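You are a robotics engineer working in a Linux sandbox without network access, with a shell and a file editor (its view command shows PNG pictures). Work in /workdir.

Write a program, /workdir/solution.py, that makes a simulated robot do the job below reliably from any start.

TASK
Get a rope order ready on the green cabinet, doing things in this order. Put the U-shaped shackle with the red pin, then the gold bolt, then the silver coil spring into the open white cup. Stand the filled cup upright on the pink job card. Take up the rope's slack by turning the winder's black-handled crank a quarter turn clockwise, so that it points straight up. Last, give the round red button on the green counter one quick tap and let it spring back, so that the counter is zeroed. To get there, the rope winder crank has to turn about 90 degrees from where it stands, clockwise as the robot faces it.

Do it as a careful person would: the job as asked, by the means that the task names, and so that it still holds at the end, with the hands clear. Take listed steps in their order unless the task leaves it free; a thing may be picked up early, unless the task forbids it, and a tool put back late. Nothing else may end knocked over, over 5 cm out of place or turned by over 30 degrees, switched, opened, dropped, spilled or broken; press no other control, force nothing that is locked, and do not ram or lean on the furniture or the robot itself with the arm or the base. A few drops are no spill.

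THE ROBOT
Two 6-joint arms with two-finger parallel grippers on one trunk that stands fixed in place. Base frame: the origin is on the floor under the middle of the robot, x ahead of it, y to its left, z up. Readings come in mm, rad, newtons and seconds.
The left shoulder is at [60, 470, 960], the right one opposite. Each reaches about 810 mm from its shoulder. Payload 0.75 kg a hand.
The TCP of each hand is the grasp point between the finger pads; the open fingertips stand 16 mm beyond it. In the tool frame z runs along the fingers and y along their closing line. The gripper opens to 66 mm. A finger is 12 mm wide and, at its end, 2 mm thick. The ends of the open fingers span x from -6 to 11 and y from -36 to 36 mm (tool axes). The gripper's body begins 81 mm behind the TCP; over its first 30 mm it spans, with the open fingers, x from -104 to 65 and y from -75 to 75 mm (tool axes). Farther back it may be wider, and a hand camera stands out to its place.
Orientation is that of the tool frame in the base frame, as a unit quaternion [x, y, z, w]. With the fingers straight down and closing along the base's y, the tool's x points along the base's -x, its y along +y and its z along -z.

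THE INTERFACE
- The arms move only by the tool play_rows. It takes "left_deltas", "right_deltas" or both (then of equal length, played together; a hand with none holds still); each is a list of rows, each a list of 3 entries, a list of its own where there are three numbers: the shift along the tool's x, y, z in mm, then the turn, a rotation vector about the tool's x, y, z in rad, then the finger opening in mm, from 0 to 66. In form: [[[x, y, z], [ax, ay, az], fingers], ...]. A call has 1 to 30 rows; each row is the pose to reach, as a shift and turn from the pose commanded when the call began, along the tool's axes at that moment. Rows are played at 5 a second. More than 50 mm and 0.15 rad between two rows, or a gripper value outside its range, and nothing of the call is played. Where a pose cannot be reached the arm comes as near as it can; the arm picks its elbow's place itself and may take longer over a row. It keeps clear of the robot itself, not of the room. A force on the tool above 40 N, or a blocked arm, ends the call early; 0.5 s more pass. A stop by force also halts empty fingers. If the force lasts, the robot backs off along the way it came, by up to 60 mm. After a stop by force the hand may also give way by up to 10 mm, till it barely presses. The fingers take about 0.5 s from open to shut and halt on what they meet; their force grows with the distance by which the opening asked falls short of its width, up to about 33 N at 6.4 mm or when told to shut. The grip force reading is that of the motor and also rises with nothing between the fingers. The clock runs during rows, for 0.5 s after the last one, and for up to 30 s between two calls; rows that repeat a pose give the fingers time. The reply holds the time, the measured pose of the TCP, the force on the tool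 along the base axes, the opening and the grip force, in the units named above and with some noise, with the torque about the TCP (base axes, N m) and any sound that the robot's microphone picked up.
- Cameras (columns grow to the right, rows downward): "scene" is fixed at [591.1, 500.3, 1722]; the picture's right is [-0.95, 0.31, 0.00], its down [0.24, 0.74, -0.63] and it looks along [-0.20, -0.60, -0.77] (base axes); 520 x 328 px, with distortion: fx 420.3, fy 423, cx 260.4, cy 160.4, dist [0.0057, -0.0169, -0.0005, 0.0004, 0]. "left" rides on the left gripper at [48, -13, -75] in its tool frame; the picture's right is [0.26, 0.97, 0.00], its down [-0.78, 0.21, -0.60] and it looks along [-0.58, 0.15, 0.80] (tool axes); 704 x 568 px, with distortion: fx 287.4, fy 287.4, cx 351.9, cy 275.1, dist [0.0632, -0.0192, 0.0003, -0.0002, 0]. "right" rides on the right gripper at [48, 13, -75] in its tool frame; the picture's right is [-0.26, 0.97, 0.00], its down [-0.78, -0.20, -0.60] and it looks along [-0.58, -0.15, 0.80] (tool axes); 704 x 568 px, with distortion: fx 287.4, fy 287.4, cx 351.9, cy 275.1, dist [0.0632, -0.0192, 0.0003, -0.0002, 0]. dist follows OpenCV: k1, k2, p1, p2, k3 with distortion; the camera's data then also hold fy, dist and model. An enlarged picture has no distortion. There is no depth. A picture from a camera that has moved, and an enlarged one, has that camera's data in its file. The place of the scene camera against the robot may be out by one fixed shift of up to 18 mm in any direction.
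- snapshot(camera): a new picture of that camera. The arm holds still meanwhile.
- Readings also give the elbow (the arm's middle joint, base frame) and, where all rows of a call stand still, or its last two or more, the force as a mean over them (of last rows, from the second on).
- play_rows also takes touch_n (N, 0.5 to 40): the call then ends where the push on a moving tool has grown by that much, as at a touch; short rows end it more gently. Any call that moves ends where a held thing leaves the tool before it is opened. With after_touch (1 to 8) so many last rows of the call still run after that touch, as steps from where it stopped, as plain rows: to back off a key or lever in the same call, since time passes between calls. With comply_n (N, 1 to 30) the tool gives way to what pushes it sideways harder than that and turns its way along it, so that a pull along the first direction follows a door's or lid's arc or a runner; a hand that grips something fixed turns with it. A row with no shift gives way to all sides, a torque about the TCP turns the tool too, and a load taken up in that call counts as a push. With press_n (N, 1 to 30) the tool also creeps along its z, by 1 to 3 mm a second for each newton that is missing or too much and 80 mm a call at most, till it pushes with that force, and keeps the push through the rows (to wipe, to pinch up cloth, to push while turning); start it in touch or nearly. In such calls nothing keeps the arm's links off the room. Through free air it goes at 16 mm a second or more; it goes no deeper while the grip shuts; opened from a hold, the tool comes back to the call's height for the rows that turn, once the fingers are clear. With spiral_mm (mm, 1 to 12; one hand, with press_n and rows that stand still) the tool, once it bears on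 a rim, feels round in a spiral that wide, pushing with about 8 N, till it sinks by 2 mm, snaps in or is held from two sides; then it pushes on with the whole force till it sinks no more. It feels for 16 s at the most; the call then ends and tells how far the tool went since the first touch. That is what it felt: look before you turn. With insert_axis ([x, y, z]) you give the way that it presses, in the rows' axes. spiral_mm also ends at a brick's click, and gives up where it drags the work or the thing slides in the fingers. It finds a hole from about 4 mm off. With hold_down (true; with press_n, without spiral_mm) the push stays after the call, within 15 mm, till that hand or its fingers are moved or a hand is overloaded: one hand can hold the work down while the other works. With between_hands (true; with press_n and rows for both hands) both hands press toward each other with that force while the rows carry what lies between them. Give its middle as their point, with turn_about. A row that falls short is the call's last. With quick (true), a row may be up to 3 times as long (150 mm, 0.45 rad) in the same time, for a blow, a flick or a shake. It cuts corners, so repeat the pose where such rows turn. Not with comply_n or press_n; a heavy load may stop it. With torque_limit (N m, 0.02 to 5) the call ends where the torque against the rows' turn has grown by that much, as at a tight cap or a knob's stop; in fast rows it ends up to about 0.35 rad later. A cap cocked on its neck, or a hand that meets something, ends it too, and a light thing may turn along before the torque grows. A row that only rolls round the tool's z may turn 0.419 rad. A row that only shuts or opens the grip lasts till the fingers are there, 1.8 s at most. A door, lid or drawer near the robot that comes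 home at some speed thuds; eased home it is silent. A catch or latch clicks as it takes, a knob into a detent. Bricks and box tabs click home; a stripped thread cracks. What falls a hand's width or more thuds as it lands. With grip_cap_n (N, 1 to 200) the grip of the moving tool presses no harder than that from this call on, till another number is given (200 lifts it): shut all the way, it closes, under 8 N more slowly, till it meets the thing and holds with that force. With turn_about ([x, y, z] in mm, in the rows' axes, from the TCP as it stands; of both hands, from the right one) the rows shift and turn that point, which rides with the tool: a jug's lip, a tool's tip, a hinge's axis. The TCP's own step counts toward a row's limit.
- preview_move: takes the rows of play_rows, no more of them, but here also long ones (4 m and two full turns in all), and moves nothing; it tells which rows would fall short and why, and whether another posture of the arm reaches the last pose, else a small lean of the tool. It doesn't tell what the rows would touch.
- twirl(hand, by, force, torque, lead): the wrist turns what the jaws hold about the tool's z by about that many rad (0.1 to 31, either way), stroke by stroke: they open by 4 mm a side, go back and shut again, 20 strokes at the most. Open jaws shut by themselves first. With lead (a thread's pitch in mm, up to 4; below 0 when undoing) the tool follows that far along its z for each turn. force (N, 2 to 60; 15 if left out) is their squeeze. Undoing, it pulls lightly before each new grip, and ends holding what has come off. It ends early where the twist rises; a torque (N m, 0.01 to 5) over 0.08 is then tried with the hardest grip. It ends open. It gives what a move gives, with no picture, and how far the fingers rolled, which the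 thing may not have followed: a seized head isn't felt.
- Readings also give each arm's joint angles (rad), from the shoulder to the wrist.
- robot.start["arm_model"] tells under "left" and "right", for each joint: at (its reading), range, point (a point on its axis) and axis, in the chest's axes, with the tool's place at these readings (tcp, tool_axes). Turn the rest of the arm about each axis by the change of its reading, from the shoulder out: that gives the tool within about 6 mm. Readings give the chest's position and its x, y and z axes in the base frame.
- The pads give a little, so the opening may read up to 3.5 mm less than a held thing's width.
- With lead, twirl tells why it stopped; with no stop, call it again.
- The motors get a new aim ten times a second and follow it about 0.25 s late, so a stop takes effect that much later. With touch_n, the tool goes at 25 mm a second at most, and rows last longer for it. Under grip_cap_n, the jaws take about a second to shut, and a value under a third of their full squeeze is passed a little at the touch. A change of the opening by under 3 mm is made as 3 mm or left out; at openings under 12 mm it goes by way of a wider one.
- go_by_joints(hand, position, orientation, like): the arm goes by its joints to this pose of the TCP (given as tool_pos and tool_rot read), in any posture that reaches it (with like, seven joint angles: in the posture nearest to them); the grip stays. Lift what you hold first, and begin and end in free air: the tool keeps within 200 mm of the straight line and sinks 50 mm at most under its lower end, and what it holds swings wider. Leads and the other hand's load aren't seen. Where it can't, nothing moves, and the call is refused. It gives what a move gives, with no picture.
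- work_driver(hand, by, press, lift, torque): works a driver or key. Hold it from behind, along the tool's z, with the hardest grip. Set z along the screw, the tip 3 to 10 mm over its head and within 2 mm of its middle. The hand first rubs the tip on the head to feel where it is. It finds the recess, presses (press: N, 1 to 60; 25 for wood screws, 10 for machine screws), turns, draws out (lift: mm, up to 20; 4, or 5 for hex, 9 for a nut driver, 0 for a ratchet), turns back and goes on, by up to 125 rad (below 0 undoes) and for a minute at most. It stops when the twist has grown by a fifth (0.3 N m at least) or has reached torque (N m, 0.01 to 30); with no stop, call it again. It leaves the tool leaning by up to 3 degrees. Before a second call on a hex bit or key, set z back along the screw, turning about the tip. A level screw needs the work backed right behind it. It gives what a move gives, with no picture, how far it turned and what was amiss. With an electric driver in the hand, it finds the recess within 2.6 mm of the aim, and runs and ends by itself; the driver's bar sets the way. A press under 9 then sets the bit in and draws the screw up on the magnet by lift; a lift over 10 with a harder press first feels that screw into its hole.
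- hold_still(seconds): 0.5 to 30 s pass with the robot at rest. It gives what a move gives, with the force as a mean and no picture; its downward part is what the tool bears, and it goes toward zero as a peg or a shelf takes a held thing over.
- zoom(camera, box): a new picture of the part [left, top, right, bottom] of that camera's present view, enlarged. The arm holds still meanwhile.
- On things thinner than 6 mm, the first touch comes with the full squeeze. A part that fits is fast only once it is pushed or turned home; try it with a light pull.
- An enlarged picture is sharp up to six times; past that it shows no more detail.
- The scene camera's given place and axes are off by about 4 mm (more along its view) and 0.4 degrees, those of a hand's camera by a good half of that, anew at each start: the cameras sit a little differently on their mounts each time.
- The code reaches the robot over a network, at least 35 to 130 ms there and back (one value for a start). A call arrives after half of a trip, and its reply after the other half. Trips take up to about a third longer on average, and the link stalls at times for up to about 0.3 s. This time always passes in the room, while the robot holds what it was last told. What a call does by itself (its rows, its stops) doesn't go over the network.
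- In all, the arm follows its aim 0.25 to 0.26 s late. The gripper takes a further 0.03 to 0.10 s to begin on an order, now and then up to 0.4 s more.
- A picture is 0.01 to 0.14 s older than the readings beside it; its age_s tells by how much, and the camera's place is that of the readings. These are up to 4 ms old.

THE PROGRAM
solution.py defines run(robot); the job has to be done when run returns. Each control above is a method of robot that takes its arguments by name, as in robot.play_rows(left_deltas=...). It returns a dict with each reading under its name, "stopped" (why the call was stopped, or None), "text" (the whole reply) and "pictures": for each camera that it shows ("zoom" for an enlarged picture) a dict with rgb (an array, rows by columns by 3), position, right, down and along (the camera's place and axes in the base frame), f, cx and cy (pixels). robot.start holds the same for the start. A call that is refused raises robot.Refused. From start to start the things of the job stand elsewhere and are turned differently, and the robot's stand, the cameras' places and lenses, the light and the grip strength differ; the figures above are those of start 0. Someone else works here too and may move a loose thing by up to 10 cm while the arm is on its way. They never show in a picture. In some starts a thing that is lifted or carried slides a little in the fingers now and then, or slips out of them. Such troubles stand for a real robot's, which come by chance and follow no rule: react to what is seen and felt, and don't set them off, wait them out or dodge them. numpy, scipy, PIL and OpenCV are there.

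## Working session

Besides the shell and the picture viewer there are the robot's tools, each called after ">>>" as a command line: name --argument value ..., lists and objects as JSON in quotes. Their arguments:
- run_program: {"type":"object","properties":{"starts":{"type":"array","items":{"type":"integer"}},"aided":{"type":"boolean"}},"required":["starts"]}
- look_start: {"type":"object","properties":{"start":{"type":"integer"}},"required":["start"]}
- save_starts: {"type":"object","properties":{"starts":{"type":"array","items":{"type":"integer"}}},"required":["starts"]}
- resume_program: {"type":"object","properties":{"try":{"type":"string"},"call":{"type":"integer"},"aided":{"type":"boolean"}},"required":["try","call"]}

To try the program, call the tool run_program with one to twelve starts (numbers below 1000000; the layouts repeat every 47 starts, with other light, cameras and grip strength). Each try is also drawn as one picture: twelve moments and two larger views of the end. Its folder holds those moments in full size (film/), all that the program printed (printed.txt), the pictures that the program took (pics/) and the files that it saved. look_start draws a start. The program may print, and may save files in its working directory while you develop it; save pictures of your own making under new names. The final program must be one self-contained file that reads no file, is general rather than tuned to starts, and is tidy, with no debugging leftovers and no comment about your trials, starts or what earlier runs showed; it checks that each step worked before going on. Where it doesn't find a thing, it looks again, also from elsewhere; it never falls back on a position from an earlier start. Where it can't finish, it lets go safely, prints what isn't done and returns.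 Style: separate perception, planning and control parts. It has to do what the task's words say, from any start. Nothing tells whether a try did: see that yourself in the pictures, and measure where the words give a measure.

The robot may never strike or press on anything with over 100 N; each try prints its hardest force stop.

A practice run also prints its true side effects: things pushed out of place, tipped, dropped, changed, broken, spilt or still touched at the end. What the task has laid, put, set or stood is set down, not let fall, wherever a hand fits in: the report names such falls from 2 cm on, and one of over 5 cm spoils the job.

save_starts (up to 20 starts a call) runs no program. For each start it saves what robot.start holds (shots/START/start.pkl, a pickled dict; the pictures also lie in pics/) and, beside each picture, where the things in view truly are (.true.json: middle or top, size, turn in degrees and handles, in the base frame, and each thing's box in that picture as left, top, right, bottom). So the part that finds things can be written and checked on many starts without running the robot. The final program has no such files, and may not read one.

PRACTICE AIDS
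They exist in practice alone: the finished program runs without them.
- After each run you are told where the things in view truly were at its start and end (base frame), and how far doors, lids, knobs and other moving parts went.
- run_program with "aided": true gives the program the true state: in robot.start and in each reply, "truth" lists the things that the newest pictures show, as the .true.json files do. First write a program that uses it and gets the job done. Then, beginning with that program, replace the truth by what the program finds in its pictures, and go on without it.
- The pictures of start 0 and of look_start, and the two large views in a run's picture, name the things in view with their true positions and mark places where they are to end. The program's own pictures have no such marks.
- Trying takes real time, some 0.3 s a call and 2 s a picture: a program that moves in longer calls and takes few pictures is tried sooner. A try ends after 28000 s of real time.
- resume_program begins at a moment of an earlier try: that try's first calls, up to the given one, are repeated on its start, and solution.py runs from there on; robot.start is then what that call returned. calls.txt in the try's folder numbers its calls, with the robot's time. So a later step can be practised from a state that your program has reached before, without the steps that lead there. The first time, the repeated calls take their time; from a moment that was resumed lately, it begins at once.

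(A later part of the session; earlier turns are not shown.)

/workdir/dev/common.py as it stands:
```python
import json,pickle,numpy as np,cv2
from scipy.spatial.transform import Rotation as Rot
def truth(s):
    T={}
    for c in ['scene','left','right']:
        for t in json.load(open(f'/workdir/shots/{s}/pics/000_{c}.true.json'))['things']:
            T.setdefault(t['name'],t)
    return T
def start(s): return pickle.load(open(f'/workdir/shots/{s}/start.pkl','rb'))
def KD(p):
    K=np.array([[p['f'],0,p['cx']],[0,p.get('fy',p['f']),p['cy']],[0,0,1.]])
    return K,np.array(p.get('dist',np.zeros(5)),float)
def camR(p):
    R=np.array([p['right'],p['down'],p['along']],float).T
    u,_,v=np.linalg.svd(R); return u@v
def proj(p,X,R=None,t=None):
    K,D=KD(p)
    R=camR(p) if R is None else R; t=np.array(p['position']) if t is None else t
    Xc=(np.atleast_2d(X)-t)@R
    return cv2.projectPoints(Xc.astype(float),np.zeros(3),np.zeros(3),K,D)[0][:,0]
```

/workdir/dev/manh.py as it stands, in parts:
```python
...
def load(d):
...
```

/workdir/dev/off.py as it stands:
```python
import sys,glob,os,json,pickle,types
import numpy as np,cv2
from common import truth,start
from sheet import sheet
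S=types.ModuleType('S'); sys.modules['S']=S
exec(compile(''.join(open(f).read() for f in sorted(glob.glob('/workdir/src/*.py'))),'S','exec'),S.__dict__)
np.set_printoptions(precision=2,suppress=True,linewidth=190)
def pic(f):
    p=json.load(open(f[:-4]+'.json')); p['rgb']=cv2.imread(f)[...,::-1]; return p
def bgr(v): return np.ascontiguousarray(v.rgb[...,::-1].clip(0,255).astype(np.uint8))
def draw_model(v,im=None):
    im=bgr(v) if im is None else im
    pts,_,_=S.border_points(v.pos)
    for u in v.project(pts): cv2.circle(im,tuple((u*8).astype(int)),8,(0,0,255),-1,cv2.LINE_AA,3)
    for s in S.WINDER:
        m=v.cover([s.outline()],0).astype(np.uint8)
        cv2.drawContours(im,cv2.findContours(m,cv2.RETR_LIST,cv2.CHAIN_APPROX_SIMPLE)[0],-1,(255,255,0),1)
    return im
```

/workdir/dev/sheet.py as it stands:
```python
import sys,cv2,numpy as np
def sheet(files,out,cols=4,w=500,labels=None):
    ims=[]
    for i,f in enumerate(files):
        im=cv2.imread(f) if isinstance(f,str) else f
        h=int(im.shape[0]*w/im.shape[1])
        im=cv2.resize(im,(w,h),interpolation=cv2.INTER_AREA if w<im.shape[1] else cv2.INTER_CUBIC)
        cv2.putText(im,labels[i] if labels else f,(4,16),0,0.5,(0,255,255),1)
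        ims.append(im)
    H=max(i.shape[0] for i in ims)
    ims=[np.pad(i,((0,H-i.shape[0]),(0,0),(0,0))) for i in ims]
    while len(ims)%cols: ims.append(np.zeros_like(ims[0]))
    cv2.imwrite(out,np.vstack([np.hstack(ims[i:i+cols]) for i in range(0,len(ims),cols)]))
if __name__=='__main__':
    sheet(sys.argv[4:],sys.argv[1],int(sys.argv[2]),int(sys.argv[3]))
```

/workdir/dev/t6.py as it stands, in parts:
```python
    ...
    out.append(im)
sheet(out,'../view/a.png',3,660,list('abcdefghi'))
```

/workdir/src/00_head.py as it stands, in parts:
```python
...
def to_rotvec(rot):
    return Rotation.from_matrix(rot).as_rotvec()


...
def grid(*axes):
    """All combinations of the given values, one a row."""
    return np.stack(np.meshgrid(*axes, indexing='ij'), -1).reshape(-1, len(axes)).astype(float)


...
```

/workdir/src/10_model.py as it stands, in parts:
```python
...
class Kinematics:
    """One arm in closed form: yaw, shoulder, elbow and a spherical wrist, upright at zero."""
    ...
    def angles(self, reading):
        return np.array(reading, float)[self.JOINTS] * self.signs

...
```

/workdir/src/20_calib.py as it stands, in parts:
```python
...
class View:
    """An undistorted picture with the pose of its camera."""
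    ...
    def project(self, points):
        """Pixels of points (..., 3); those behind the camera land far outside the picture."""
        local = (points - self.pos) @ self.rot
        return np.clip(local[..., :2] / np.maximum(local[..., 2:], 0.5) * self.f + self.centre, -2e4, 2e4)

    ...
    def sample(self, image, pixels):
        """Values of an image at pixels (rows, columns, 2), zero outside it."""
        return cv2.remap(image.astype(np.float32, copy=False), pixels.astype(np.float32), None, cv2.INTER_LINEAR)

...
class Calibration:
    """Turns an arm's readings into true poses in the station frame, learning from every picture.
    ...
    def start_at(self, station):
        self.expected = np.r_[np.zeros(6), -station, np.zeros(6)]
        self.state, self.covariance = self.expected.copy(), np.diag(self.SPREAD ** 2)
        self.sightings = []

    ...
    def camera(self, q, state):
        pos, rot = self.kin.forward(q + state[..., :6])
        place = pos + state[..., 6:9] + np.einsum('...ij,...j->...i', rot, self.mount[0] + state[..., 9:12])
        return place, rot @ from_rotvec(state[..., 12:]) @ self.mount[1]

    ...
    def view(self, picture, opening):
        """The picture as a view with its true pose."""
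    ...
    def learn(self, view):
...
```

>>> run_program --starts '[26,30,37,46,14,4,9,21]' --aided true

```text
start 26: the program ran to its end; ended at 40 s after 42 calls; force stops 0; side effects: none; picture: runs/009_start26/film.png
truly, at the start (base frame, mm): shackle middle [323.0, -358.0, 885.0], turned -102.0 degrees; stain cup middle [547.0, -217.0, 910.0], turned -30.0 degrees; hex bolt middle [324.0, -273.0, 891.0], turned 46.0 degrees; coil spring middle [359.0, -65.0, 889.0], turned -129.0 degrees; index card middle [430.0, -349.0, 881.0], turned 90.0 degrees; rope winder crank middle [484.0, 12.0, 1050.0], turned to 90.0 degrees (shut 0.0, open 360.0); counter reset button middle [411.0, 195.0, 935.0], slid to -0.0 (shut 0.0, open 6.0); rope reel middle [530.0, 200.0, 1180.0], turned to 55.8 degrees (shut 0.0, open 360.0); shop towel middle [430.0, 774.0, 1001.0], its own corners [[278.0, 852.0, 1001.0], [279.0, 847.0, 1003.0], [579.0, 848.0, 1003.0], [579.0, 848.0, 1001.0]], 56% lying open; new oil filter middle [550.0, -349.0, 917.0], turned -90.0 degrees; stock spares drawer middle [362.0, -293.0, 778.0], slid to 0.0 (shut 0.0, open 288.0); stock drivers drawer middle [362.0, -50.0, 778.0], slid to 0.0 (shut 0.0, open 288.0); organizer m4 drawer middle [546.0, -557.0, 1229.0], slid to -0.0 (shut 0.0, open 116.0)
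truly, at the end (base frame, mm): shackle middle [323.0, -358.0, 885.0], turned -102.0 degrees; stain cup middle [547.0, -217.0, 910.0], turned -30.0 degrees; hex bolt middle [324.0, -273.0, 891.0], turned 46.0 degrees; coil spring middle [359.0, -65.0, 889.0], turned -129.0 degrees; index card middle [430.0, -349.0, 881.0], turned 90.0 degrees; rope winder crank middle [484.0, 12.0, 1050.0], turned to 90.0 degrees (shut 0.0, open 360.0); counter reset button middle [411.0, 195.0, 935.0], slid to -0.0 (shut 0.0, open 6.0); rope reel middle [530.0, 200.0, 1180.0], turned to 55.8 degrees (shut 0.0, open 360.0); hex nut middle [356.0, -612.0, 886.0], turned -81.0 degrees; stock pliers drawer middle [362.0, 193.0, 778.0], slid to 0.0 (shut 0.0, open 288.0); stock spares drawer middle [362.0, -293.0, 778.0], slid to 0.0 (shut 0.0, open 288.0); hex nut middle [320.0, -650.0, 886.0], turned -108.0 degrees; stock drivers drawer middle [362.0, -50.0, 778.0], slid to 0.0 (shut 0.0, open 288.0); new oil filter middle [550.0, -349.0, 917.0], turned -90.0 degrees; organizer m4 drawer middle [546.0, -557.0, 1229.0], slid to -0.0 (shut 0.0, open 116.0); hex nut middle [360.0, -678.0, 886.0], turned -70.0 degrees
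truly, parts that move: rope winder crank turns from 0 (shut) to 360 (open) degrees: 90 at the start, 90 to 90 on the way, 90 at the end; counter reset button slides from 0 (shut) to 6 (open) mm: -0 at the start, -0 to -0 on the way, -0 at the end; rope reel turns from 0 (shut) to 360 (open) degrees: 55.8 at the start, 55.8 to 55.8 on the way, 55.8 at the end; stock spares drawer slides from 0 (shut) to 288 (open) mm: 0 at the start, 0 to 0 on the way, 0 at the end; stock drivers drawer slides from 0 (shut) to 288 (open) mm: 0 at the start, 0 to 0 on the way, 0 at the end; organizer m4 drawer slides from 0 (shut) to 116 (open) mm: -0 at the start, -0 to -0 on the way, -0 at the end; organizer 5/16 drawer slides from 0 (shut) to 116 (open) mm: 0 at the start, 0 to 0 on the way, 0 at the end; organizer clips drawer slides from 0 (shut) to 116 (open) mm: 0 at the start, 0 to 0 on the way, 0 at the end

start 30: the program ran to its end; ended at 41 s after 45 calls; force stops 0; side effects: none; picture: runs/009_start30/film.png
truly, at the start (base frame, mm): shackle middle [431.0, -228.0, 885.0], turned -27.0 degrees; stain cup middle [588.0, 8.0, 910.0], turned -162.0 degrees; hex bolt middle [454.0, -152.0, 891.0], turned 150.0 degrees; coil spring middle [477.0, 7.0, 889.0], turned -52.0 degrees; index card middle [567.0, -222.0, 881.0], turned -114.0 degrees; rope winder crank middle [634.0, 162.0, 1050.0], turned to 90.0 degrees (shut 0.0, open 360.0); counter reset button middle [561.0, 345.0, 935.0], slid to -0.0 (shut 0.0, open 6.0); hex nut middle [470.0, -500.0, 886.0], turned -108.0 degrees; hex nut middle [506.0, -462.0, 886.0], turned -81.0 degrees; hex nut middle [510.0, -528.0, 886.0], turned -70.0 degrees; flat washer middle [470.0, -700.0,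 882.0], turned -96.0 degrees; organizer m5 drawer middle [696.0, -488.0, 1229.0], slid to 0.0 (shut 0.0, open 116.0); organizer m4 drawer middle [696.0, -407.0, 1229.0], slid to -0.0 (shut 0.0, open 116.0); flat washer middle [435.0, -742.0, 882.0], turned -109.0 degrees; rope reel middle [680.0, 350.0, 1180.0], turned to 55.8 degrees (shut 0.0, open 360.0); organizer 5/16 drawer middle [696.0, -407.0, 1295.0], slid to 0.0 (shut 0.0, open 116.0)
truly, at the end (base frame, mm): shackle middle [431.0, -228.0, 885.0], turned -27.0 degrees; stain cup middle [588.0, 8.0, 910.0], turned -162.0 degrees; hex bolt middle [454.0, -152.0, 891.0], turned 150.0 degrees; coil spring middle [477.0, 7.0, 889.0], turned -52.0 degrees; index card middle [567.0, -222.0, 881.0], turned -114.0 degrees; rope winder crank middle [634.0, 162.0, 1050.0], turned to 90.0 degrees (shut 0.0, open 360.0); counter reset button middle [561.0, 345.0, 935.0], slid to -0.0 (shut 0.0, open 6.0); rope reel middle [680.0, 350.0, 1180.0], turned to 55.8 degrees (shut 0.0, open 360.0); hex nut middle [506.0, -462.0, 886.0], turned -81.0 degrees; hex nut middle [470.0, -500.0, 886.0], turned -108.0 degrees; carburetor middle [467.0, -198.0, 763.0], turned -84.0 degrees; stock drivers drawer middle [512.0, 100.0, 778.0], slid to 0.0 (shut 0.0, open 288.0); stock spares drawer middle [512.0, -143.0, 778.0], slid to 0.0 (shut 0.0, open 288.0); stock pliers drawer middle [512.0, 343.0, 778.0], slid to 0.0 (shut 0.0, open 288.0); hex nut middle [510.0, -528.0, 886.0], turned -70.0 degrees; new oil filter middle [700.0, -228.0, 917.0], turned -90.0 degrees
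truly, parts that move: rope winder crank turns from 0 (shut) to 360 (open) degrees: 90 at the start, 90 to 90 on the way, 90 at the end; counter reset button slides from 0 (shut) to 6 (open) mm: -0 at the start, -0 to -0 on the way, -0 at the end; organizer m5 drawer slides from 0 (shut) to 116 (open) mm: 0 at the start, 0 to 0 on the way, 0 at the end; organizer m4 drawer slides from 0 (shut) to 116 (open) mm: -0 at the start, -0 to -0 on the way, -0 at the end; rope reel turns from 0 (shut) to 360 (open) degrees: 55.8 at the start, 55.8 to 55.8 on the way, 55.8 at the end; organizer 5/16 drawer slides from 0 (shut) to 116 (open) mm: 0 at the start, 0 to 0 on the way, 0 at the end; stock pliers drawer slides from 0 (shut) to 288 (open) mm: 0 at the start, 0 to 0 on the way, 0 at the end; stock spares drawer slides from 0 (shut) to 288 (open) mm: 0 at the start, 0 to 0 on the way, 0 at the end

start 37: the program ran to its end; ended at 42 s after 42 calls; force stops 0; side effects: none; picture: runs/009_start37/film.png
truly, at the start (base frame, mm): shackle middle [437.0, -407.0, 885.0], turned 73.0 degrees; stain cup middle [705.0, -310.0, 910.0], turned -108.0 degrees; hex bolt middle [494.0, -351.0, 891.0], turned 88.0 degrees; coil spring middle [433.0, -328.0, 889.0], turned -42.0 degrees; index card middle [580.0, -434.0, 881.0], turned 90.0 degrees; rope winder crank middle [634.0, -38.0, 1050.0], turned to 90.0 degrees (shut 0.0, open 360.0); counter reset button middle [561.0, 145.0, 935.0], slid to -0.0 (shut 0.0, open 6.0); squeeze bottle middle [430.0, 584.0, 1486.0], turned -102.0 degrees; stock spares drawer middle [512.0, -343.0, 778.0], slid to 0.0 (shut 0.0, open 288.0); carburetor middle [467.0, -398.0, 763.0], turned -84.0 degrees
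truly, at the end (base frame, mm): shackle middle [437.0, -407.0, 885.0], turned 73.0 degrees; stain cup middle [705.0, -310.0, 910.0], turned -108.0 degrees; hex bolt middle [494.0, -351.0, 891.0], turned 88.0 degrees; coil spring middle [433.0, -328.0, 889.0], turned -42.0 degrees; index card middle [580.0, -434.0, 881.0], turned 90.0 degrees; rope winder crank middle [634.0, -38.0, 1050.0], turned to 90.0 degrees (shut 0.0, open 360.0); counter reset button middle [561.0, 145.0, 935.0], slid to -0.0 (shut 0.0, open 6.0); rope reel middle [680.0, 150.0, 1180.0], turned to 55.8 degrees (shut 0.0, open 360.0); stock pliers drawer middle [512.0, 143.0, 778.0], slid to 0.0 (shut 0.0, open 288.0); stock drivers drawer middle [512.0, -100.0, 778.0], slid to 0.0 (shut 0.0, open 288.0); screwdriver middle [511.0, -6.0, 746.0], turned 0.0 degrees; carburetor middle [467.0, -398.0, 763.0], turned -84.0 degrees; hex nut middle [506.0, -662.0, 886.0], turned -81.0 degrees; hex nut middle [470.0, -700.0, 886.0], turned -108.0 degrees; stock spares drawer middle [512.0, -343.0, 778.0], slid to 0.0 (shut 0.0, open 288.0); hex nut middle [510.0, -728.0, 886.0], turned -70.0 degrees
truly, parts that move: rope winder crank turns from 0 (shut) to 360 (open) degrees: 90 at the start, 90 to 90 on the way, 90 at the end; counter reset button slides from 0 (shut) to 6 (open) mm: -0 at the start, -0 to -0 on the way, -0 at the end; stock spares drawer slides from 0 (shut) to 288 (open) mm: 0 at the start, 0 to 0 on the way, 0 at the end; organizer m4 drawer slides from 0 (shut) to 116 (open) mm: -0 at the start, -0 to -0 on the way, -0 at the end; organizer 5/16 drawer slides from 0 (shut) to 116 (open) mm: 0 at the start, 0 to 0 on the way, 0 at the end; organizer m5 drawer slides from 0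 (shut) to 116 (open) mm: 0 at the start, 0 to 0 on the way, 0 at the end; organizer 3/8 drawer slides from 0 (shut) to 116 (open) mm: 0 at the start, 0 to 0 on the way, 0 at the end; stock drivers drawer slides from 0 (shut) to 288 (open) mm: 0 at the start, 0 to 0 on the way, 0 at the end

start 46: the program ran to its end; ended at 44 s after 45 calls; force stops 0; side effects: none; picture: runs/009_start46/film.png
truly, at the start (base frame, mm): shackle middle [336.0, -201.0, 885.0], turned -36.0 degrees; stain cup middle [604.0, -19.0, 910.0], turned 105.0 degrees; hex bolt middle [443.0, -11.0, 891.0], turned -108.0 degrees; coil spring middle [377.0, 89.0, 889.0], turned 105.0 degrees; index card middle [483.0, -232.0, 881.0], turned 88.0 degrees; rope winder crank middle [534.0, 162.0, 1050.0], turned to 90.0 degrees (shut 0.0, open 360.0); counter reset button middle [461.0, 345.0, 935.0], slid to -0.0 (shut 0.0, open 6.0); hex nut middle [370.0, -500.0, 886.0], turned -108.0 degrees; hex nut middle [406.0, -462.0, 886.0], turned -81.0 degrees; hex nut middle [410.0, -528.0, 886.0], turned -70.0 degrees; organizer m5 drawer middle [596.0, -488.0, 1229.0], slid to 0.0 (shut 0.0, open 116.0); organizer m4 drawer middle [596.0, -407.0, 1229.0], slid to -0.0 (shut 0.0, open 116.0); organizer m6 drawer middle [596.0, -569.0, 1229.0], slid to 0.0 (shut 0.0, open 116.0); rope reel middle [580.0, 350.0, 1180.0], turned to 55.8 degrees (shut 0.0, open 360.0); organizer 5/16 drawer middle [596.0, -407.0, 1295.0], slid to 0.0 (shut 0.0, open 116.0); nut bin middle [550.0, -450.0, 917.0], turned -90.0 degrees
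truly, at the end (base frame, mm): shackle middle [336.0, -201.0, 885.0], turned -36.0 degrees; stain cup middle [604.0, -19.0, 910.0], turned 105.0 degrees; hex bolt middle [443.0, -11.0, 891.0], turned -108.0 degrees; coil spring middle [377.0, 89.0, 889.0], turned 105.0 degrees; index card middle [483.0, -232.0, 881.0], turned 88.0 degrees; rope winder crank middle [534.0, 162.0, 1050.0], turned to 90.0 degrees (shut 0.0, open 360.0); counter reset button middle [461.0, 345.0, 935.0], slid to -0.0 (shut 0.0, open 6.0); rope reel middle [580.0, 350.0, 1180.0], turned to 55.8 degrees (shut 0.0, open 360.0); hex nut middle [406.0, -462.0, 886.0], turned -81.0 degrees; stock spares drawer middle [412.0, -143.0, 778.0], slid to 0.0 (shut 0.0, open 288.0); hex nut middle [370.0, -500.0, 886.0], turned -108.0 degrees; new oil filter middle [600.0, -184.0, 917.0], turned -90.0 degrees; organizer m4 drawer middle [596.0, -407.0, 1229.0], slid to -0.0 (shut 0.0, open 116.0); stock drivers drawer middle [412.0, 100.0, 778.0], slid to 0.0 (shut 0.0, open 288.0); stock pliers drawer middle [412.0, 343.0, 778.0], slid to 0.0 (shut 0.0, open 288.0); hex nut middle [410.0, -528.0, 886.0], turned -70.0 degrees
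truly, parts that move: rope winder crank turns from 0 (shut) to 360 (open) degrees: 90 at the start, 90 to 90 on the way, 90 at the end; counter reset button slides from 0 (shut) to 6 (open) mm: -0 at the start, -0 to -0 on the way, -0 at the end; organizer m5 drawer slides from 0 (shut) to 116 (open) mm: 0 at the start, 0 to 0 on the way, 0 at the end; organizer m4 drawer slides from 0 (shut) to 116 (open) mm: -0 at the start, -0 to -0 on the way, -0 at the end; organizer m6 drawer slides from 0 (shut) to 116 (open) mm: 0 at the start, 0 to 0 on the way, 0 at the end; rope reel turns from 0 (shut) to 360 (open) degrees: 55.8 at the start, 55.8 to 55.8 on the way, 55.8 at the end; organizer 5/16 drawer slides from 0 (shut) to 116 (open) mm: 0 at the start, 0 to 0 on the way, 0 at the end; stock spares drawer slides from 0 (shut) to 288 (open) mm: 0 at the start, 0 to 0 on the way, 0 at the end

start 14: the program ran to its end; ended at 45 s after 45 calls; force stops 0; side effects: none; picture: runs/009_start14/film.png
truly, at the start (base frame, mm): shackle middle [348.0, -296.0, 885.0], turned -7.0 degrees; stain cup middle [533.0, -58.0, 910.0], turned -7.0 degrees; hex bolt middle [293.0, -75.0, 891.0], turned 38.0 degrees; coil spring middle [282.0, 71.0, 889.0], turned -99.0 degrees; index card middle [369.0, -183.0, 881.0], turned 14.0 degrees; rope winder crank middle [484.0, 112.0, 1050.0], turned to 90.0 degrees (shut 0.0, open 360.0); counter reset button middle [411.0, 295.0, 935.0], slid to -0.0 (shut 0.0, open 6.0); organizer m4 drawer middle [546.0, -457.0, 1229.0], slid to -0.0 (shut 0.0, open 116.0); rope reel middle [530.0, 300.0, 1180.0], turned to 55.8 degrees (shut 0.0, open 360.0); hex nut middle [356.0, -512.0, 886.0], turned -81.0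 degrees; hex nut middle [320.0, -550.0, 886.0], turned -108.0 degrees; hex nut middle [360.0, -578.0, 886.0], turned -70.0 degrees; nut bin middle [500.0, -500.0, 917.0], turned -90.0 degrees; bolt bin middle [500.0, -640.0, 917.0], turned -90.0 degrees; hex nut middle [545.0, -505.0, 887.0], turned -73.0 degrees; hex nut middle [550.0, -482.0, 889.0], turned -74.0 degrees
truly, at the end (base frame, mm): shackle middle [348.0, -296.0, 885.0], turned -7.0 degrees; stain cup middle [533.0, -58.0, 910.0], turned -7.0 degrees; hex bolt middle [293.0, -75.0, 891.0], turned 38.0 degrees; coil spring middle [282.0, 71.0, 889.0], turned -99.0 degrees; index card middle [369.0, -183.0, 881.0], turned 14.0 degrees; rope winder crank middle [484.0, 112.0, 1050.0], turned to 90.0 degrees (shut 0.0, open 360.0); counter reset button middle [411.0, 295.0, 935.0], slid to -0.0 (shut 0.0, open 6.0); rope reel middle [530.0, 300.0, 1180.0], turned to 55.8 degrees (shut 0.0, open 360.0); hex nut middle [356.0, -512.0, 886.0], turned -81.0 degrees; hex nut middle [320.0, -550.0, 886.0], turned -108.0 degrees; stock pliers drawer middle [362.0, 293.0, 778.0], slid to 0.0 (shut 0.0, open 288.0); stock spares drawer middle [362.0, -193.0, 778.0], slid to 0.0 (shut 0.0, open 288.0); new oil filter middle [523.0, -200.0, 917.0], turned -90.0 degrees; stock drivers drawer middle [362.0, 50.0, 778.0], slid to 0.0 (shut 0.0, open 288.0); hex nut middle [360.0, -578.0, 886.0], turned -70.0 degrees; organizer m4 drawer middle [546.0, -457.0, 1229.0], slid to -0.0 (shut 0.0, open 116.0)
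truly, parts that move: rope winder crank turns from 0 (shut) to 360 (open) degrees: 90 at the start, 90 to 90 on the way, 90 at the end; counter reset button slides from 0 (shut) to 6 (open) mm: -0 at the start, -0 to -0 on the way, -0 at the end; organizer m4 drawer slides from 0 (shut) to 116 (open) mm: -0 at the start, -0 to -0 on the way, -0 at the end; rope reel turns from 0 (shut) to 360 (open) degrees: 55.8 at the start, 55.8 to 55.8 on the way, 55.8 at the end; stock spares drawer slides from 0 (shut) to 288 (open) mm: 0 at the start, 0 to 0 on the way, 0 at the end; stock pliers drawer slides from 0 (shut) to 288 (open) mm: 0 at the start, 0 to 0 on the way, 0 at the end; stock drivers drawer slides from 0 (shut) to 288 (open) mm: 0 at the start, 0 to 0 on the way, 0 at the end; stock bits drawer slides from 0 (shut) to 288 (open) mm: 0 at the start, 0 to 0 on the way, 0 at the end

start 4: the program ran to its end; ended at 42 s after 45 calls; force stops 0; side effects: none; picture: runs/009_start4/film.png
truly, at the start (base frame, mm): shackle middle [431.0, -334.0, 885.0], turned -110.0 degrees; stain cup middle [659.0, -158.0, 910.0], turned -95.0 degrees; hex bolt middle [500.0, -190.0, 891.0], turned -146.0 degrees; coil spring middle [471.0, 57.0, 889.0], turned -92.0 degrees; index card middle [570.0, -290.0, 881.0], turned -108.0 degrees; rope winder crank middle [634.0, 62.0, 1050.0], turned to 90.0 degrees (shut 0.0, open 360.0); counter reset button middle [561.0, 245.0, 935.0], slid to -0.0 (shut 0.0, open 6.0); rope reel middle [680.0, 250.0, 1180.0], turned to 55.8 degrees (shut 0.0, open 360.0); stock spares drawer middle [512.0, -243.0, 778.0], slid to 0.0 (shut 0.0, open 288.0); carburetor middle [467.0, -298.0, 763.0], turned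 -84.0 degrees
truly, at the end (base frame, mm): shackle middle [431.0, -334.0, 885.0], turned -110.0 degrees; stain cup middle [659.0, -158.0, 910.0], turned -95.0 degrees; hex bolt middle [500.0, -190.0, 891.0], turned -146.0 degrees; coil spring middle [471.0, 57.0, 889.0], turned -92.0 degrees; index card middle [570.0, -290.0, 881.0], turned -108.0 degrees; rope winder crank middle [634.0, 62.0, 1050.0], turned to 90.0 degrees (shut 0.0, open 360.0); counter reset button middle [561.0, 245.0, 935.0], slid to -0.0 (shut 0.0, open 6.0); rope reel middle [680.0, 250.0, 1180.0], turned to 55.8 degrees (shut 0.0, open 360.0); stock drivers drawer middle [512.0, 0.0, 778.0], slid to 0.0 (shut 0.0, open 288.0); stock pliers drawer middle [512.0, 243.0, 778.0], slid to 0.0 (shut 0.0, open 288.0); hex nut middle [506.0, -562.0, 886.0], turned -81.0 degrees; stock spares drawer middle [512.0, -243.0, 778.0], slid to 0.0 (shut 0.0, open 288.0); hex nut middle [470.0, -600.0, 886.0], turned -108.0 degrees; new oil filter middle [700.0, -291.0, 917.0], turned -90.0 degrees; hex nut middle [510.0, -628.0, 886.0], turned -70.0 degrees; organizer m4 drawer middle [696.0, -507.0, 1229.0], slid to -0.0 (shut 0.0, open 116.0)
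truly, parts that move: rope winder crank turns from 0 (shut) to 360 (open) degrees: 90 at the start, 90 to 90 on the way, 90 at the end; counter reset button slides from 0 (shut) to 6 (open) mm: -0 at the start, -0 to -0 on the way, -0 at the end; rope reel turns from 0 (shut) to 360 (open) degrees: 55.8 at the start, 55.8 to 55.8 on the way, 55.8 at the end; stock spares drawer slides from 0 (shut) to 288 (open) mm: 0 at the start, 0 to 0 on the way, 0 at the end; stock pliers drawer slides from 0 (shut) to 288 (open) mm: 0 at the start, 0 to 0 on the way, 0 at the end; organizer m4 drawer slides from 0 (shut) to 116 (open) mm: -0 at the start, -0 to -0 on the way, -0 at the end; stock drivers drawer slides from 0 (shut) to 288 (open) mm: 0 at the start, 0 to 0 on the way, 0 at the end; stock bits drawer slides from 0 (shut) to 288 (open) mm: 0 at the start, 0 to 0 on the way, 0 at the end

start 9: the program ran to its end; ended at 42 s after 45 calls; force stops 0; side effects: none; picture: runs/009_start9/film.png
truly, at the start (base frame, mm): shackle middle [429.0, -186.0, 885.0], turned 178.0 degrees; stain cup middle [612.0, -51.0, 910.0], turned -72.0 degrees; hex bolt middle [405.0, -106.0, 891.0], turned -47.0 degrees; coil spring middle [385.0, 129.0, 889.0], turned -26.0 degrees; index card middle [551.0, -275.0, 881.0], turned -155.0 degrees; rope winder crank middle [584.0, 112.0, 1050.0], turned to 90.0 degrees (shut 0.0, open 360.0); counter reset button middle [511.0, 295.0, 935.0], slid to -0.0 (shut 0.0, open 6.0); rope reel middle [630.0, 300.0, 1180.0], turned to 55.8 degrees (shut 0.0, open 360.0); stock drivers drawer middle [462.0, 50.0, 778.0], slid to 0.0 (shut 0.0, open 288.0); stock spares drawer middle [462.0, -193.0, 778.0],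 slid to 0.0 (shut 0.0, open 288.0); screwdriver middle [497.0, -1.0, 746.0], turned 21.0 degrees; screwdriver middle [461.0, 144.0, 746.0], turned 0.0 degrees; carburetor middle [417.0, -248.0, 763.0], turned -84.0 degrees
truly, at the end (base frame, mm): shackle middle [429.0, -186.0, 885.0], turned 178.0 degrees; stain cup middle [612.0, -51.0, 910.0], turned -72.0 degrees; hex bolt middle [405.0, -106.0, 891.0], turned -47.0 degrees; coil spring middle [385.0, 129.0, 889.0], turned -26.0 degrees; index card middle [551.0, -275.0, 881.0], turned -155.0 degrees; rope winder crank middle [584.0, 112.0, 1050.0], turned to 90.0 degrees (shut 0.0, open 360.0); counter reset button middle [511.0, 295.0, 935.0], slid to -0.0 (shut 0.0, open 6.0); rope reel middle [630.0, 300.0, 1180.0], turned to 55.8 degrees (shut 0.0, open 360.0); stock drivers drawer middle [462.0, 50.0, 778.0], slid to 0.0 (shut 0.0, open 288.0); stock pliers drawer middle [462.0, 293.0, 778.0], slid to 0.0 (shut 0.0, open 288.0); stock spares drawer middle [462.0, -193.0, 778.0], slid to 0.0 (shut 0.0, open 288.0); hex nut middle [456.0, -512.0, 886.0], turned -81.0 degrees; hex nut middle [420.0, -550.0, 886.0], turned -108.0 degrees; organizer m4 drawer middle [646.0, -457.0, 1229.0], slid to -0.0 (shut 0.0, open 116.0); nut bin middle [600.0, -500.0, 917.0], turned -90.0 degrees; organizer 5/16 drawer middle [646.0, -457.0, 1295.0], slid to 0.0 (shut 0.0, open 116.0)
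truly, parts that move: rope winder crank turns from 0 (shut) to 360 (open) degrees: 90 at the start, 90 to 90 on the way, 90 at the end; counter reset button slides from 0 (shut) to 6 (open) mm: -0 at the start, -0 to -0 on the way, -0 at the end; rope reel turns from 0 (shut) to 360 (open) degrees: 55.8 at the start, 55.8 to 55.8 on the way, 55.8 at the end; stock drivers drawer slides from 0 (shut) to 288 (open) mm: 0 at the start, 0 to 0 on the way, 0 at the end; stock spares drawer slides from 0 (shut) to 288 (open) mm: 0 at the start, 0 to 0 on the way, 0 at the end; stock pliers drawer slides from 0 (shut) to 288 (open) mm: 0 at the start, 0 to 0 on the way, 0 at the end; organizer m4 drawer slides from 0 (shut) to 116 (open) mm: -0 at the start, -0 to -0 on the way, -0 at the end; organizer 5/16 drawer slides from 0 (shut) to 116 (open) mm: 0 at the start, 0 to 0 on the way, 0 at the end

start 21: the program ran to its end; ended at 43 s after 45 calls; force stops 0; side effects: none; picture: runs/009_start21/film.png
truly, at the start (base frame, mm): shackle middle [428.0, -203.0, 885.0], turned 33.0 degrees; stain cup middle [558.0, -95.0, 910.0], turned -63.0 degrees; hex bolt middle [397.0, -111.0, 891.0], turned 134.0 degrees; coil spring middle [381.0, 81.0, 889.0], turned -91.0 degrees; index card middle [475.0, -309.0, 881.0], turned -89.0 degrees; rope winder crank middle [584.0, 62.0, 1050.0], turned to 90.0 degrees (shut 0.0, open 360.0); counter reset button middle [511.0, 245.0, 935.0], slid to -0.0 (shut 0.0, open 6.0); rope reel middle [630.0, 250.0, 1180.0], turned to 55.8 degrees (shut 0.0, open 360.0); stock drivers drawer middle [462.0, 0.0, 778.0], slid to 0.0 (shut 0.0, open 288.0); screwdriver middle [461.0, 94.0, 746.0], turned 0.0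 degrees; screwdriver middle [497.0, -51.0, 746.0], turned 21.0 degrees; new oil filter middle [616.0, -250.0, 917.0], turned -90.0 degrees; stock spares drawer middle [462.0, -243.0, 778.0], slid to 0.0 (shut 0.0, open 288.0); stock pliers drawer middle [462.0, 243.0, 778.0], slid to 0.0 (shut 0.0, open 288.0)
truly, at the end (base frame, mm): shackle middle [428.0, -203.0, 885.0], turned 33.0 degrees; stain cup middle [558.0, -95.0, 910.0], turned -63.0 degrees; hex bolt middle [397.0, -111.0, 891.0], turned 134.0 degrees; index card middle [475.0, -309.0, 881.0], turned -89.0 degrees; rope winder crank middle [584.0, 62.0, 1050.0], turned to 90.0 degrees (shut 0.0, open 360.0); counter reset button middle [511.0, 245.0, 935.0], slid to -0.0 (shut 0.0, open 6.0); rope reel middle [630.0, 250.0, 1180.0], turned to 55.8 degrees (shut 0.0, open 360.0); hex nut middle [456.0, -562.0, 886.0], turned -81.0 degrees; hex nut middle [420.0, -600.0, 886.0], turned -108.0 degrees; stock spares drawer middle [462.0, -243.0, 778.0], slid to 0.0 (shut 0.0, open 288.0); new oil filter middle [616.0, -250.0, 917.0], turned -90.0 degrees; stock drivers drawer middle [462.0, 0.0, 778.0], slid to 0.0 (shut 0.0, open 288.0); hex nut middle [460.0, -628.0, 886.0], turned -70.0 degrees; organizer m4 drawer middle [646.0, -507.0, 1229.0], slid to -0.0 (shut 0.0, open 116.0); nut bin middle [600.0, -550.0, 917.0], turned -90.0 degrees; organizer 5/16 drawer middle [646.0, -507.0, 1295.0], slid to 0.0 (shut 0.0, open 116.0)
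truly, parts that move: rope winder crank turns from 0 (shut) to 360 (open) degrees: 90 at the start, 90 to 90 on the way, 90 at the end; counter reset button slides from 0 (shut) to 6 (open) mm: -0 at the start, -0 to -0 on the way, -0 at the end; rope reel turns from 0 (shut) to 360 (open) degrees: 55.8 at the start, 55.8 to 55.8 on the way, 55.8 at the end; stock drivers drawer slides from 0 (shut) to 288 (open) mm: 0 at the start, 0 to 0 on the way, 0 at the end; stock spares drawer slides from 0 (shut) to 288 (open) mm: 0 at the start, 0 to 0 on the way, 0 at the end; stock pliers drawer slides from 0 (shut) to 288 (open) mm: 0 at the start, 0 to 0 on the way, 0 at the end; organizer m4 drawer slides from 0 (shut) to 116 (open) mm: -0 at the start, -0 to -0 on the way, -0 at the end; organizer 5/16 drawer slides from 0 (shut) to 116 (open) mm: 0 at the start, 0 to 0 on the way, 0 at the end
```

```bash
cd /workdir/dev; cat >> off.py <<'E'
def replay(run,verbose=False):
    """calibrated views of a run, with the truth in the station frame"""
    d='/workdir/runs/'+run; L=pickle.load(open(d+'/log.pkl','rb')); st=L[0][3]; s=int(run.split('start')[1].split('_')[0])
    T=dict(truth(s%47))
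    for n,name,k,r in L:
        for t in r.get('truth',[]) or []: T.setdefault(t['name'],t)
    pv=np.array(T['rope winder crank']['pivot'])*[1,1,0]; C={}
    for h in ('left','right'):
        k=S.Kinematics(st['arm_model'][h],np.array(st['chest position'])); p=dict(st['pictures'][h]); p['rgb']=cv2.imread(f'{d}/pics/000_{h}.png')[...,::-1]
        C[h]=S.Calibration(k,k.angles(st[h+'_joint angles']),S.View(p)); C[h].start_at(pv+[8,-10,0])
    F=sorted((f for f in glob.glob(d+'/pics/*.png') if not os.path.basename(f).startswith('000')),key=lambda f:int(os.path.basename(f).split('_')[0])); V=[]; last=st; i=0
    for n,name,k,r in L[1:]:
        if 'time' in r: last=r
        if name in('snapshot','zoom'):
            h=k['camera']; f=F[i]; i+=1
            if h=='scene' or name=='zoom': continue
            p=dict(r['pictures'][h]); p['rgb']=cv2.imread(f)[...,::-1]
            v=C[h].view(p,last[h+'_grip_width']); pp,pr=C[h].camera(v.q,C[h].state); C[h].learn(v); v.name=run[4:]+'/'+os.path.basename(f)[:-4]; v.h=h; v.n=n; v.last=last; V.append(v)
            if verbose: print(v.name,'innov',v.pos-pp,np.degrees(S.to_rotvec(v.rot@pr.T)))
    return V,{n:(np.array(t['centre'])-pv,t.get('yaw')) for n,t in T.items()},C,pv
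RUNS=sorted(os.path.basename(r) for r in glob.glob('/workdir/runs/00[89]_*'))
E
cat > t7.py <<'E'
from off import *
out=[];lab=[]
for run in RUNS:
    V,T,C,pv=replay(run)
    print(run,*[f"{h} dq {np.degrees(c.state[:6]).round(1)} c {(c.state[6:9]+pv).round(1)} m {c.state[9:12].round(1)}" for h,c in C.items()])
    R=[v for v in V if v.h=='right']
    for n,i,z in (('shackle',4,885),('hex bolt',5,888),('coil spring',6,890),('coil spring',3,890)):
        v=R[i]; c=T[n][0]; a=np.arange(55,-55,-0.5); P=S.grid(a+c[0],a+c[1],[z]).reshape(len(a),len(a),3)
        im=v.sample(v.rgb,v.project(P))[...,::-1].astype(np.uint8).copy(); cv2.drawMarker(im,(110,110),(0,255,0),0,12); out.append(im); lab.append(run[9:]+' %d'%T[n][1])
sheet(out,'../view/a.png',8,220,lab)
E
python3 t7.py
```

```text
008_start1 left dq [0. 0. 0. 0. 0. 0.] c [-8. 10.  0.] m [0. 0. 0.] right dq [-0.2  0.2 -0.1  0.6 -1.1 -0.7] c [-3.7 -0.7  1.6] m [0.2 2.7 0. ]
008_start16 left dq [0. 0. 0. 0. 0. 0.] c [-8. 10.  0.] m [0. 0. 0.] right dq [-0.3  0.1  0.   0.8  0.4 -2. ] c [ 0.1 -2.2  1.4] m [-1.9  0.6  0.2]
008_start40 left dq [0. 0. 0. 0. 0. 0.] c [-8. 10.  0.] m [0. 0. 0.] right dq [-1.2 -0.1 -0.4  3.1 -1.4 -1.5] c [-8.6 -2.3 -3.4] m [-1.5  3.  -0.4]
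009_start14 left dq [ 0.7  0.2 -0.3 -2.4 -1.6  2.3] c [-18.1  -9.   14.5] m [ 0.8  3.2 -3. ] right dq [-0.   0.1 -0.1 -0.3 -2.3  1.5] c [-8.3  0.3 -0.8] m [-1.  -0.1 -0.1]
009_start21 left dq [-0.2  0.  -0.2  0.7 -1.6 -0. ] c [-6.2 -4.3 -1.4] m [ 1.5 -0.4 -3.4] right dq [ 0.4 -0.4  0.  -1.4 -0.1 -2.3] c [-5.2 -1.4 -1.1] m [-1.4  1.6 -2.3]
009_start26 left dq [ 0.6 -0.  -0.1 -2.5 -2.3  2.5] c [-19.1  -7.2  23.5] m [-1.7 -0.5 -3.3] right dq [ 0.5  0.  -0.  -2.5  0.   0. ] c [-4.1  5.   0.3] m [ 0.1 -0.9 -0.6]
009_start30 left dq [-0.8  0.1 -0.5  3.1  0.2 -1.5] c [ -3.6 -11.7   3.6] m [ 2.7  0.3 -1.1] right dq [ 1.3  0.3 -0.3 -5.2 -0.1  2.6] c [-2.3  3.7 -1.2] m [2.4 1.6 0.1]
009_start37 left dq [ 0.2 -0.4  0.1 -1.4  0.8  0.1] c [-23.4  -4.9  29.5] m [-3.4 -0.8 -4.3] right dq [ 0.2  0.2  0.1 -0.1 -1.9 -0.4] c [-6.4 -1.2  3.3] m [-3.6  1.7 -1. ]
009_start4 left dq [ 0.4 -0.2  0.2 -1.8 -0.6 -2.7] c [-20.7  -2.2  27.6] m [-1.8 -0.2 -2.3] right dq [-1.3 -0.2 -0.3  3.6 -1.2  1.8] c [-4.3 -4.4 -2.3] m [-3.5 -0.7  1.2]
009_start46 left dq [-0.8 -0.3  0.2  2.3  0.1  0.9] c [ 2.8 -1.8 -2.4] m [ 0.6 -1.8 -2.3] right dq [ 0.2  0.1  0.1 -0.7  2.   0.6] c [ 5.1 -3.5 -0.8] m [-4.5  0.6  2.2]
009_start9 left dq [-0.4 -0.2 -0.4  0.  -1.2 -4.5] c [-28.3  -5.4  21.6] m [-3.8  0.9  0.4] right dq [-0.1  0.1 -0.5 -0.5 -1.8 -0.9] c [-11.3   2.9  -2.4] m [ 1.1  1.4 -3.8]
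```

View /workdir/view/a.png

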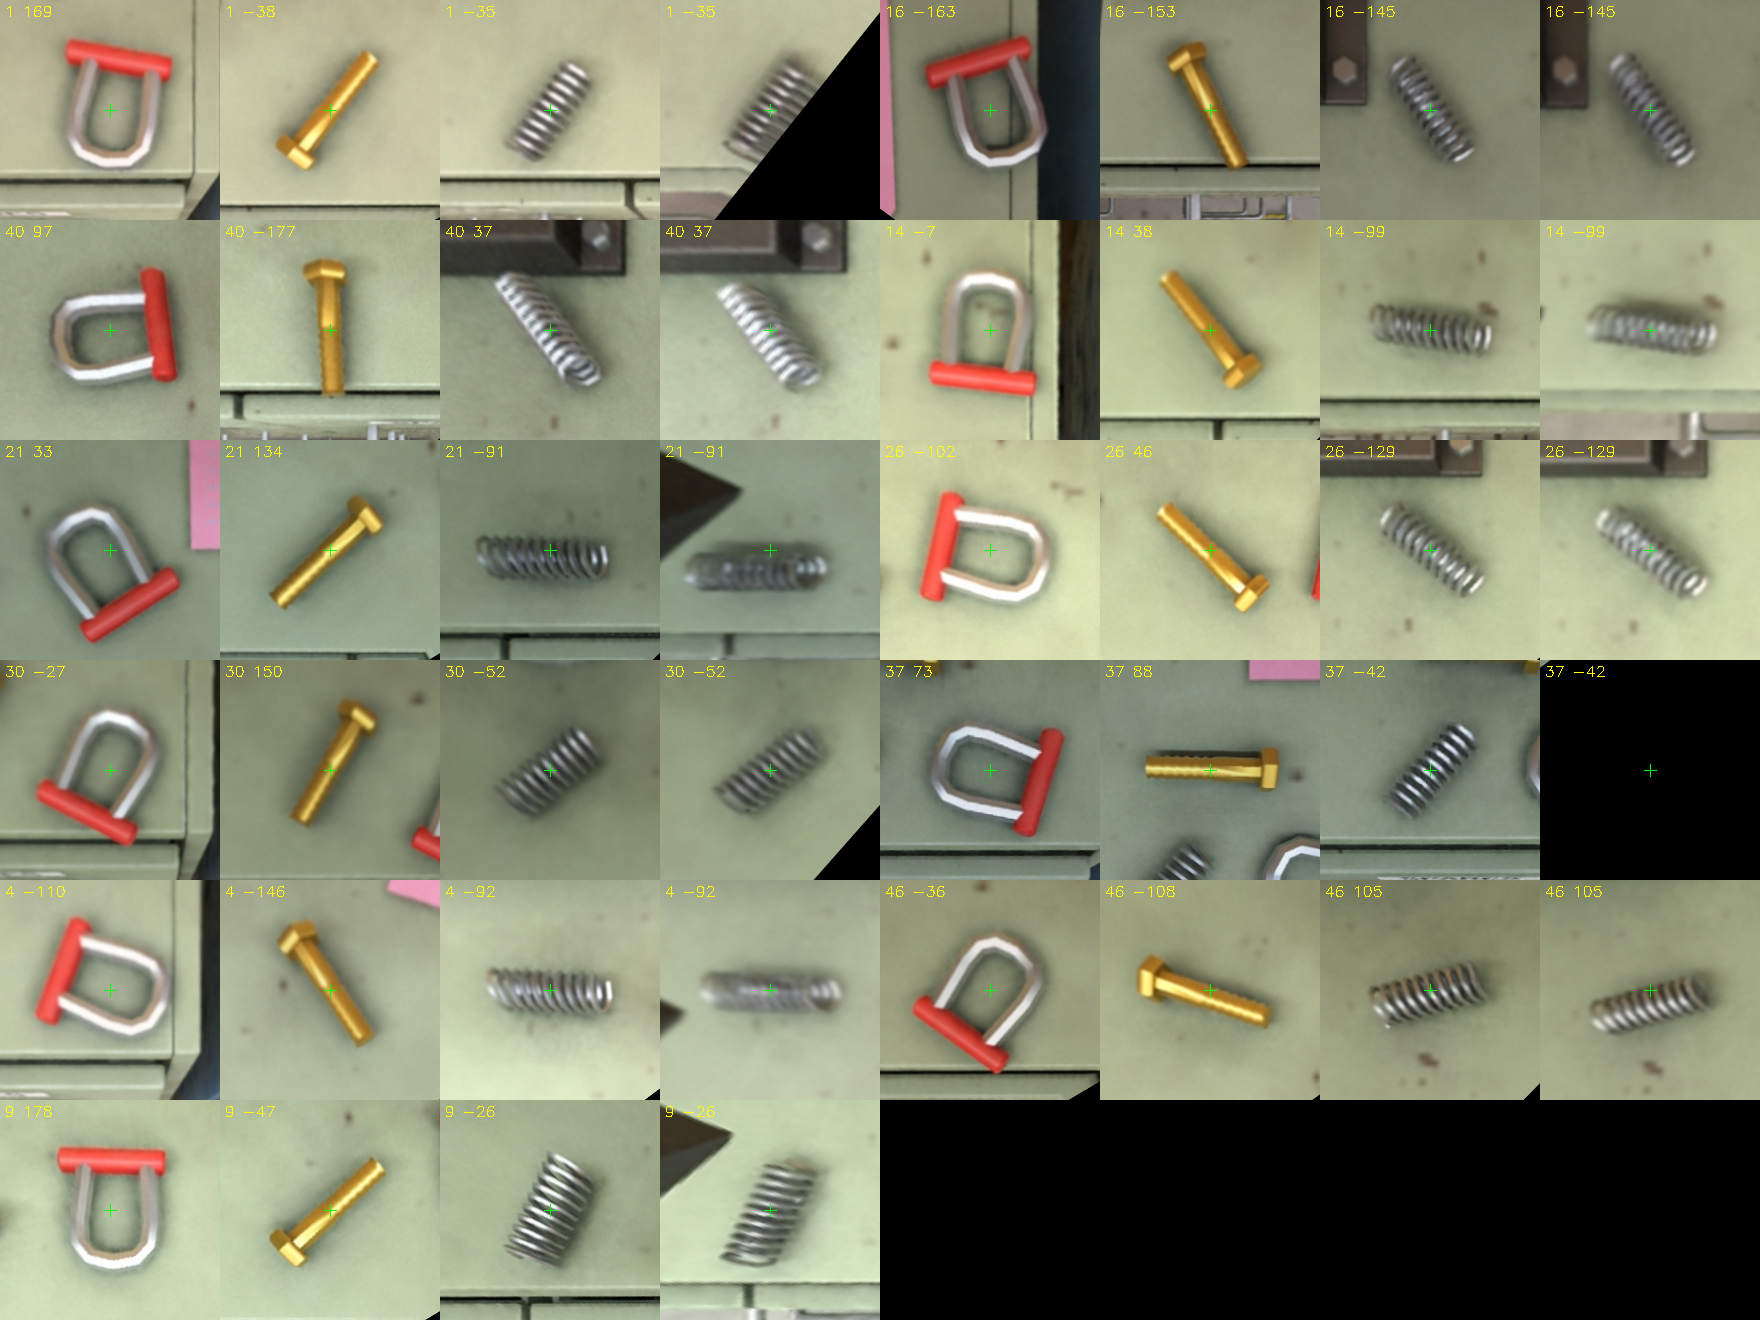

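```bash
cd /workdir/dev; cat > t8.py <<'E'
from off import *
out=[];lab=[]
for run in sys.argv[2:]:
    V,T,C,pv=replay(run,True)
    for v in V:
        if v.h==sys.argv[1]: out.append(draw_model(v)); lab.append(v.name)
sheet(out[:9],'../view/a.png',3,600,lab)
E
python3 t8.py left 009_start37 009_start9 | grep left
```

```text
start37/038_left innov [-14.22 -15.44  31.75] [-0.82  1.27  0.09]
start37/042_left innov [-3.41 -0.45  2.83] [ 0.02 -0.11  0.06]
start37/045_left innov [-1.86  0.98 -0.19] [ 0.14  0.22 -0.54]
start37/049_left innov [-1.39 -0.15 -1.  ] [ 0.63  0.36 -0.41]
start9/005_left innov [-15.64 -18.43  23.13] [-0.08 -1.57  4.17]
start9/042_left innov [ 0.97 -5.    2.83] [-0.29 -0.09 -0.13]
start9/045_left innov [-0.07 -0.3   0.57] [ 0.05 -0.09  0.32]
start9/049_left innov [-1.83  0.01 -0.56] [ 0.06  0.21 -0.53]
start9/052_left innov [-1.22 -0.53 -0.99] [ 0.43  0.52 -0.37]
```

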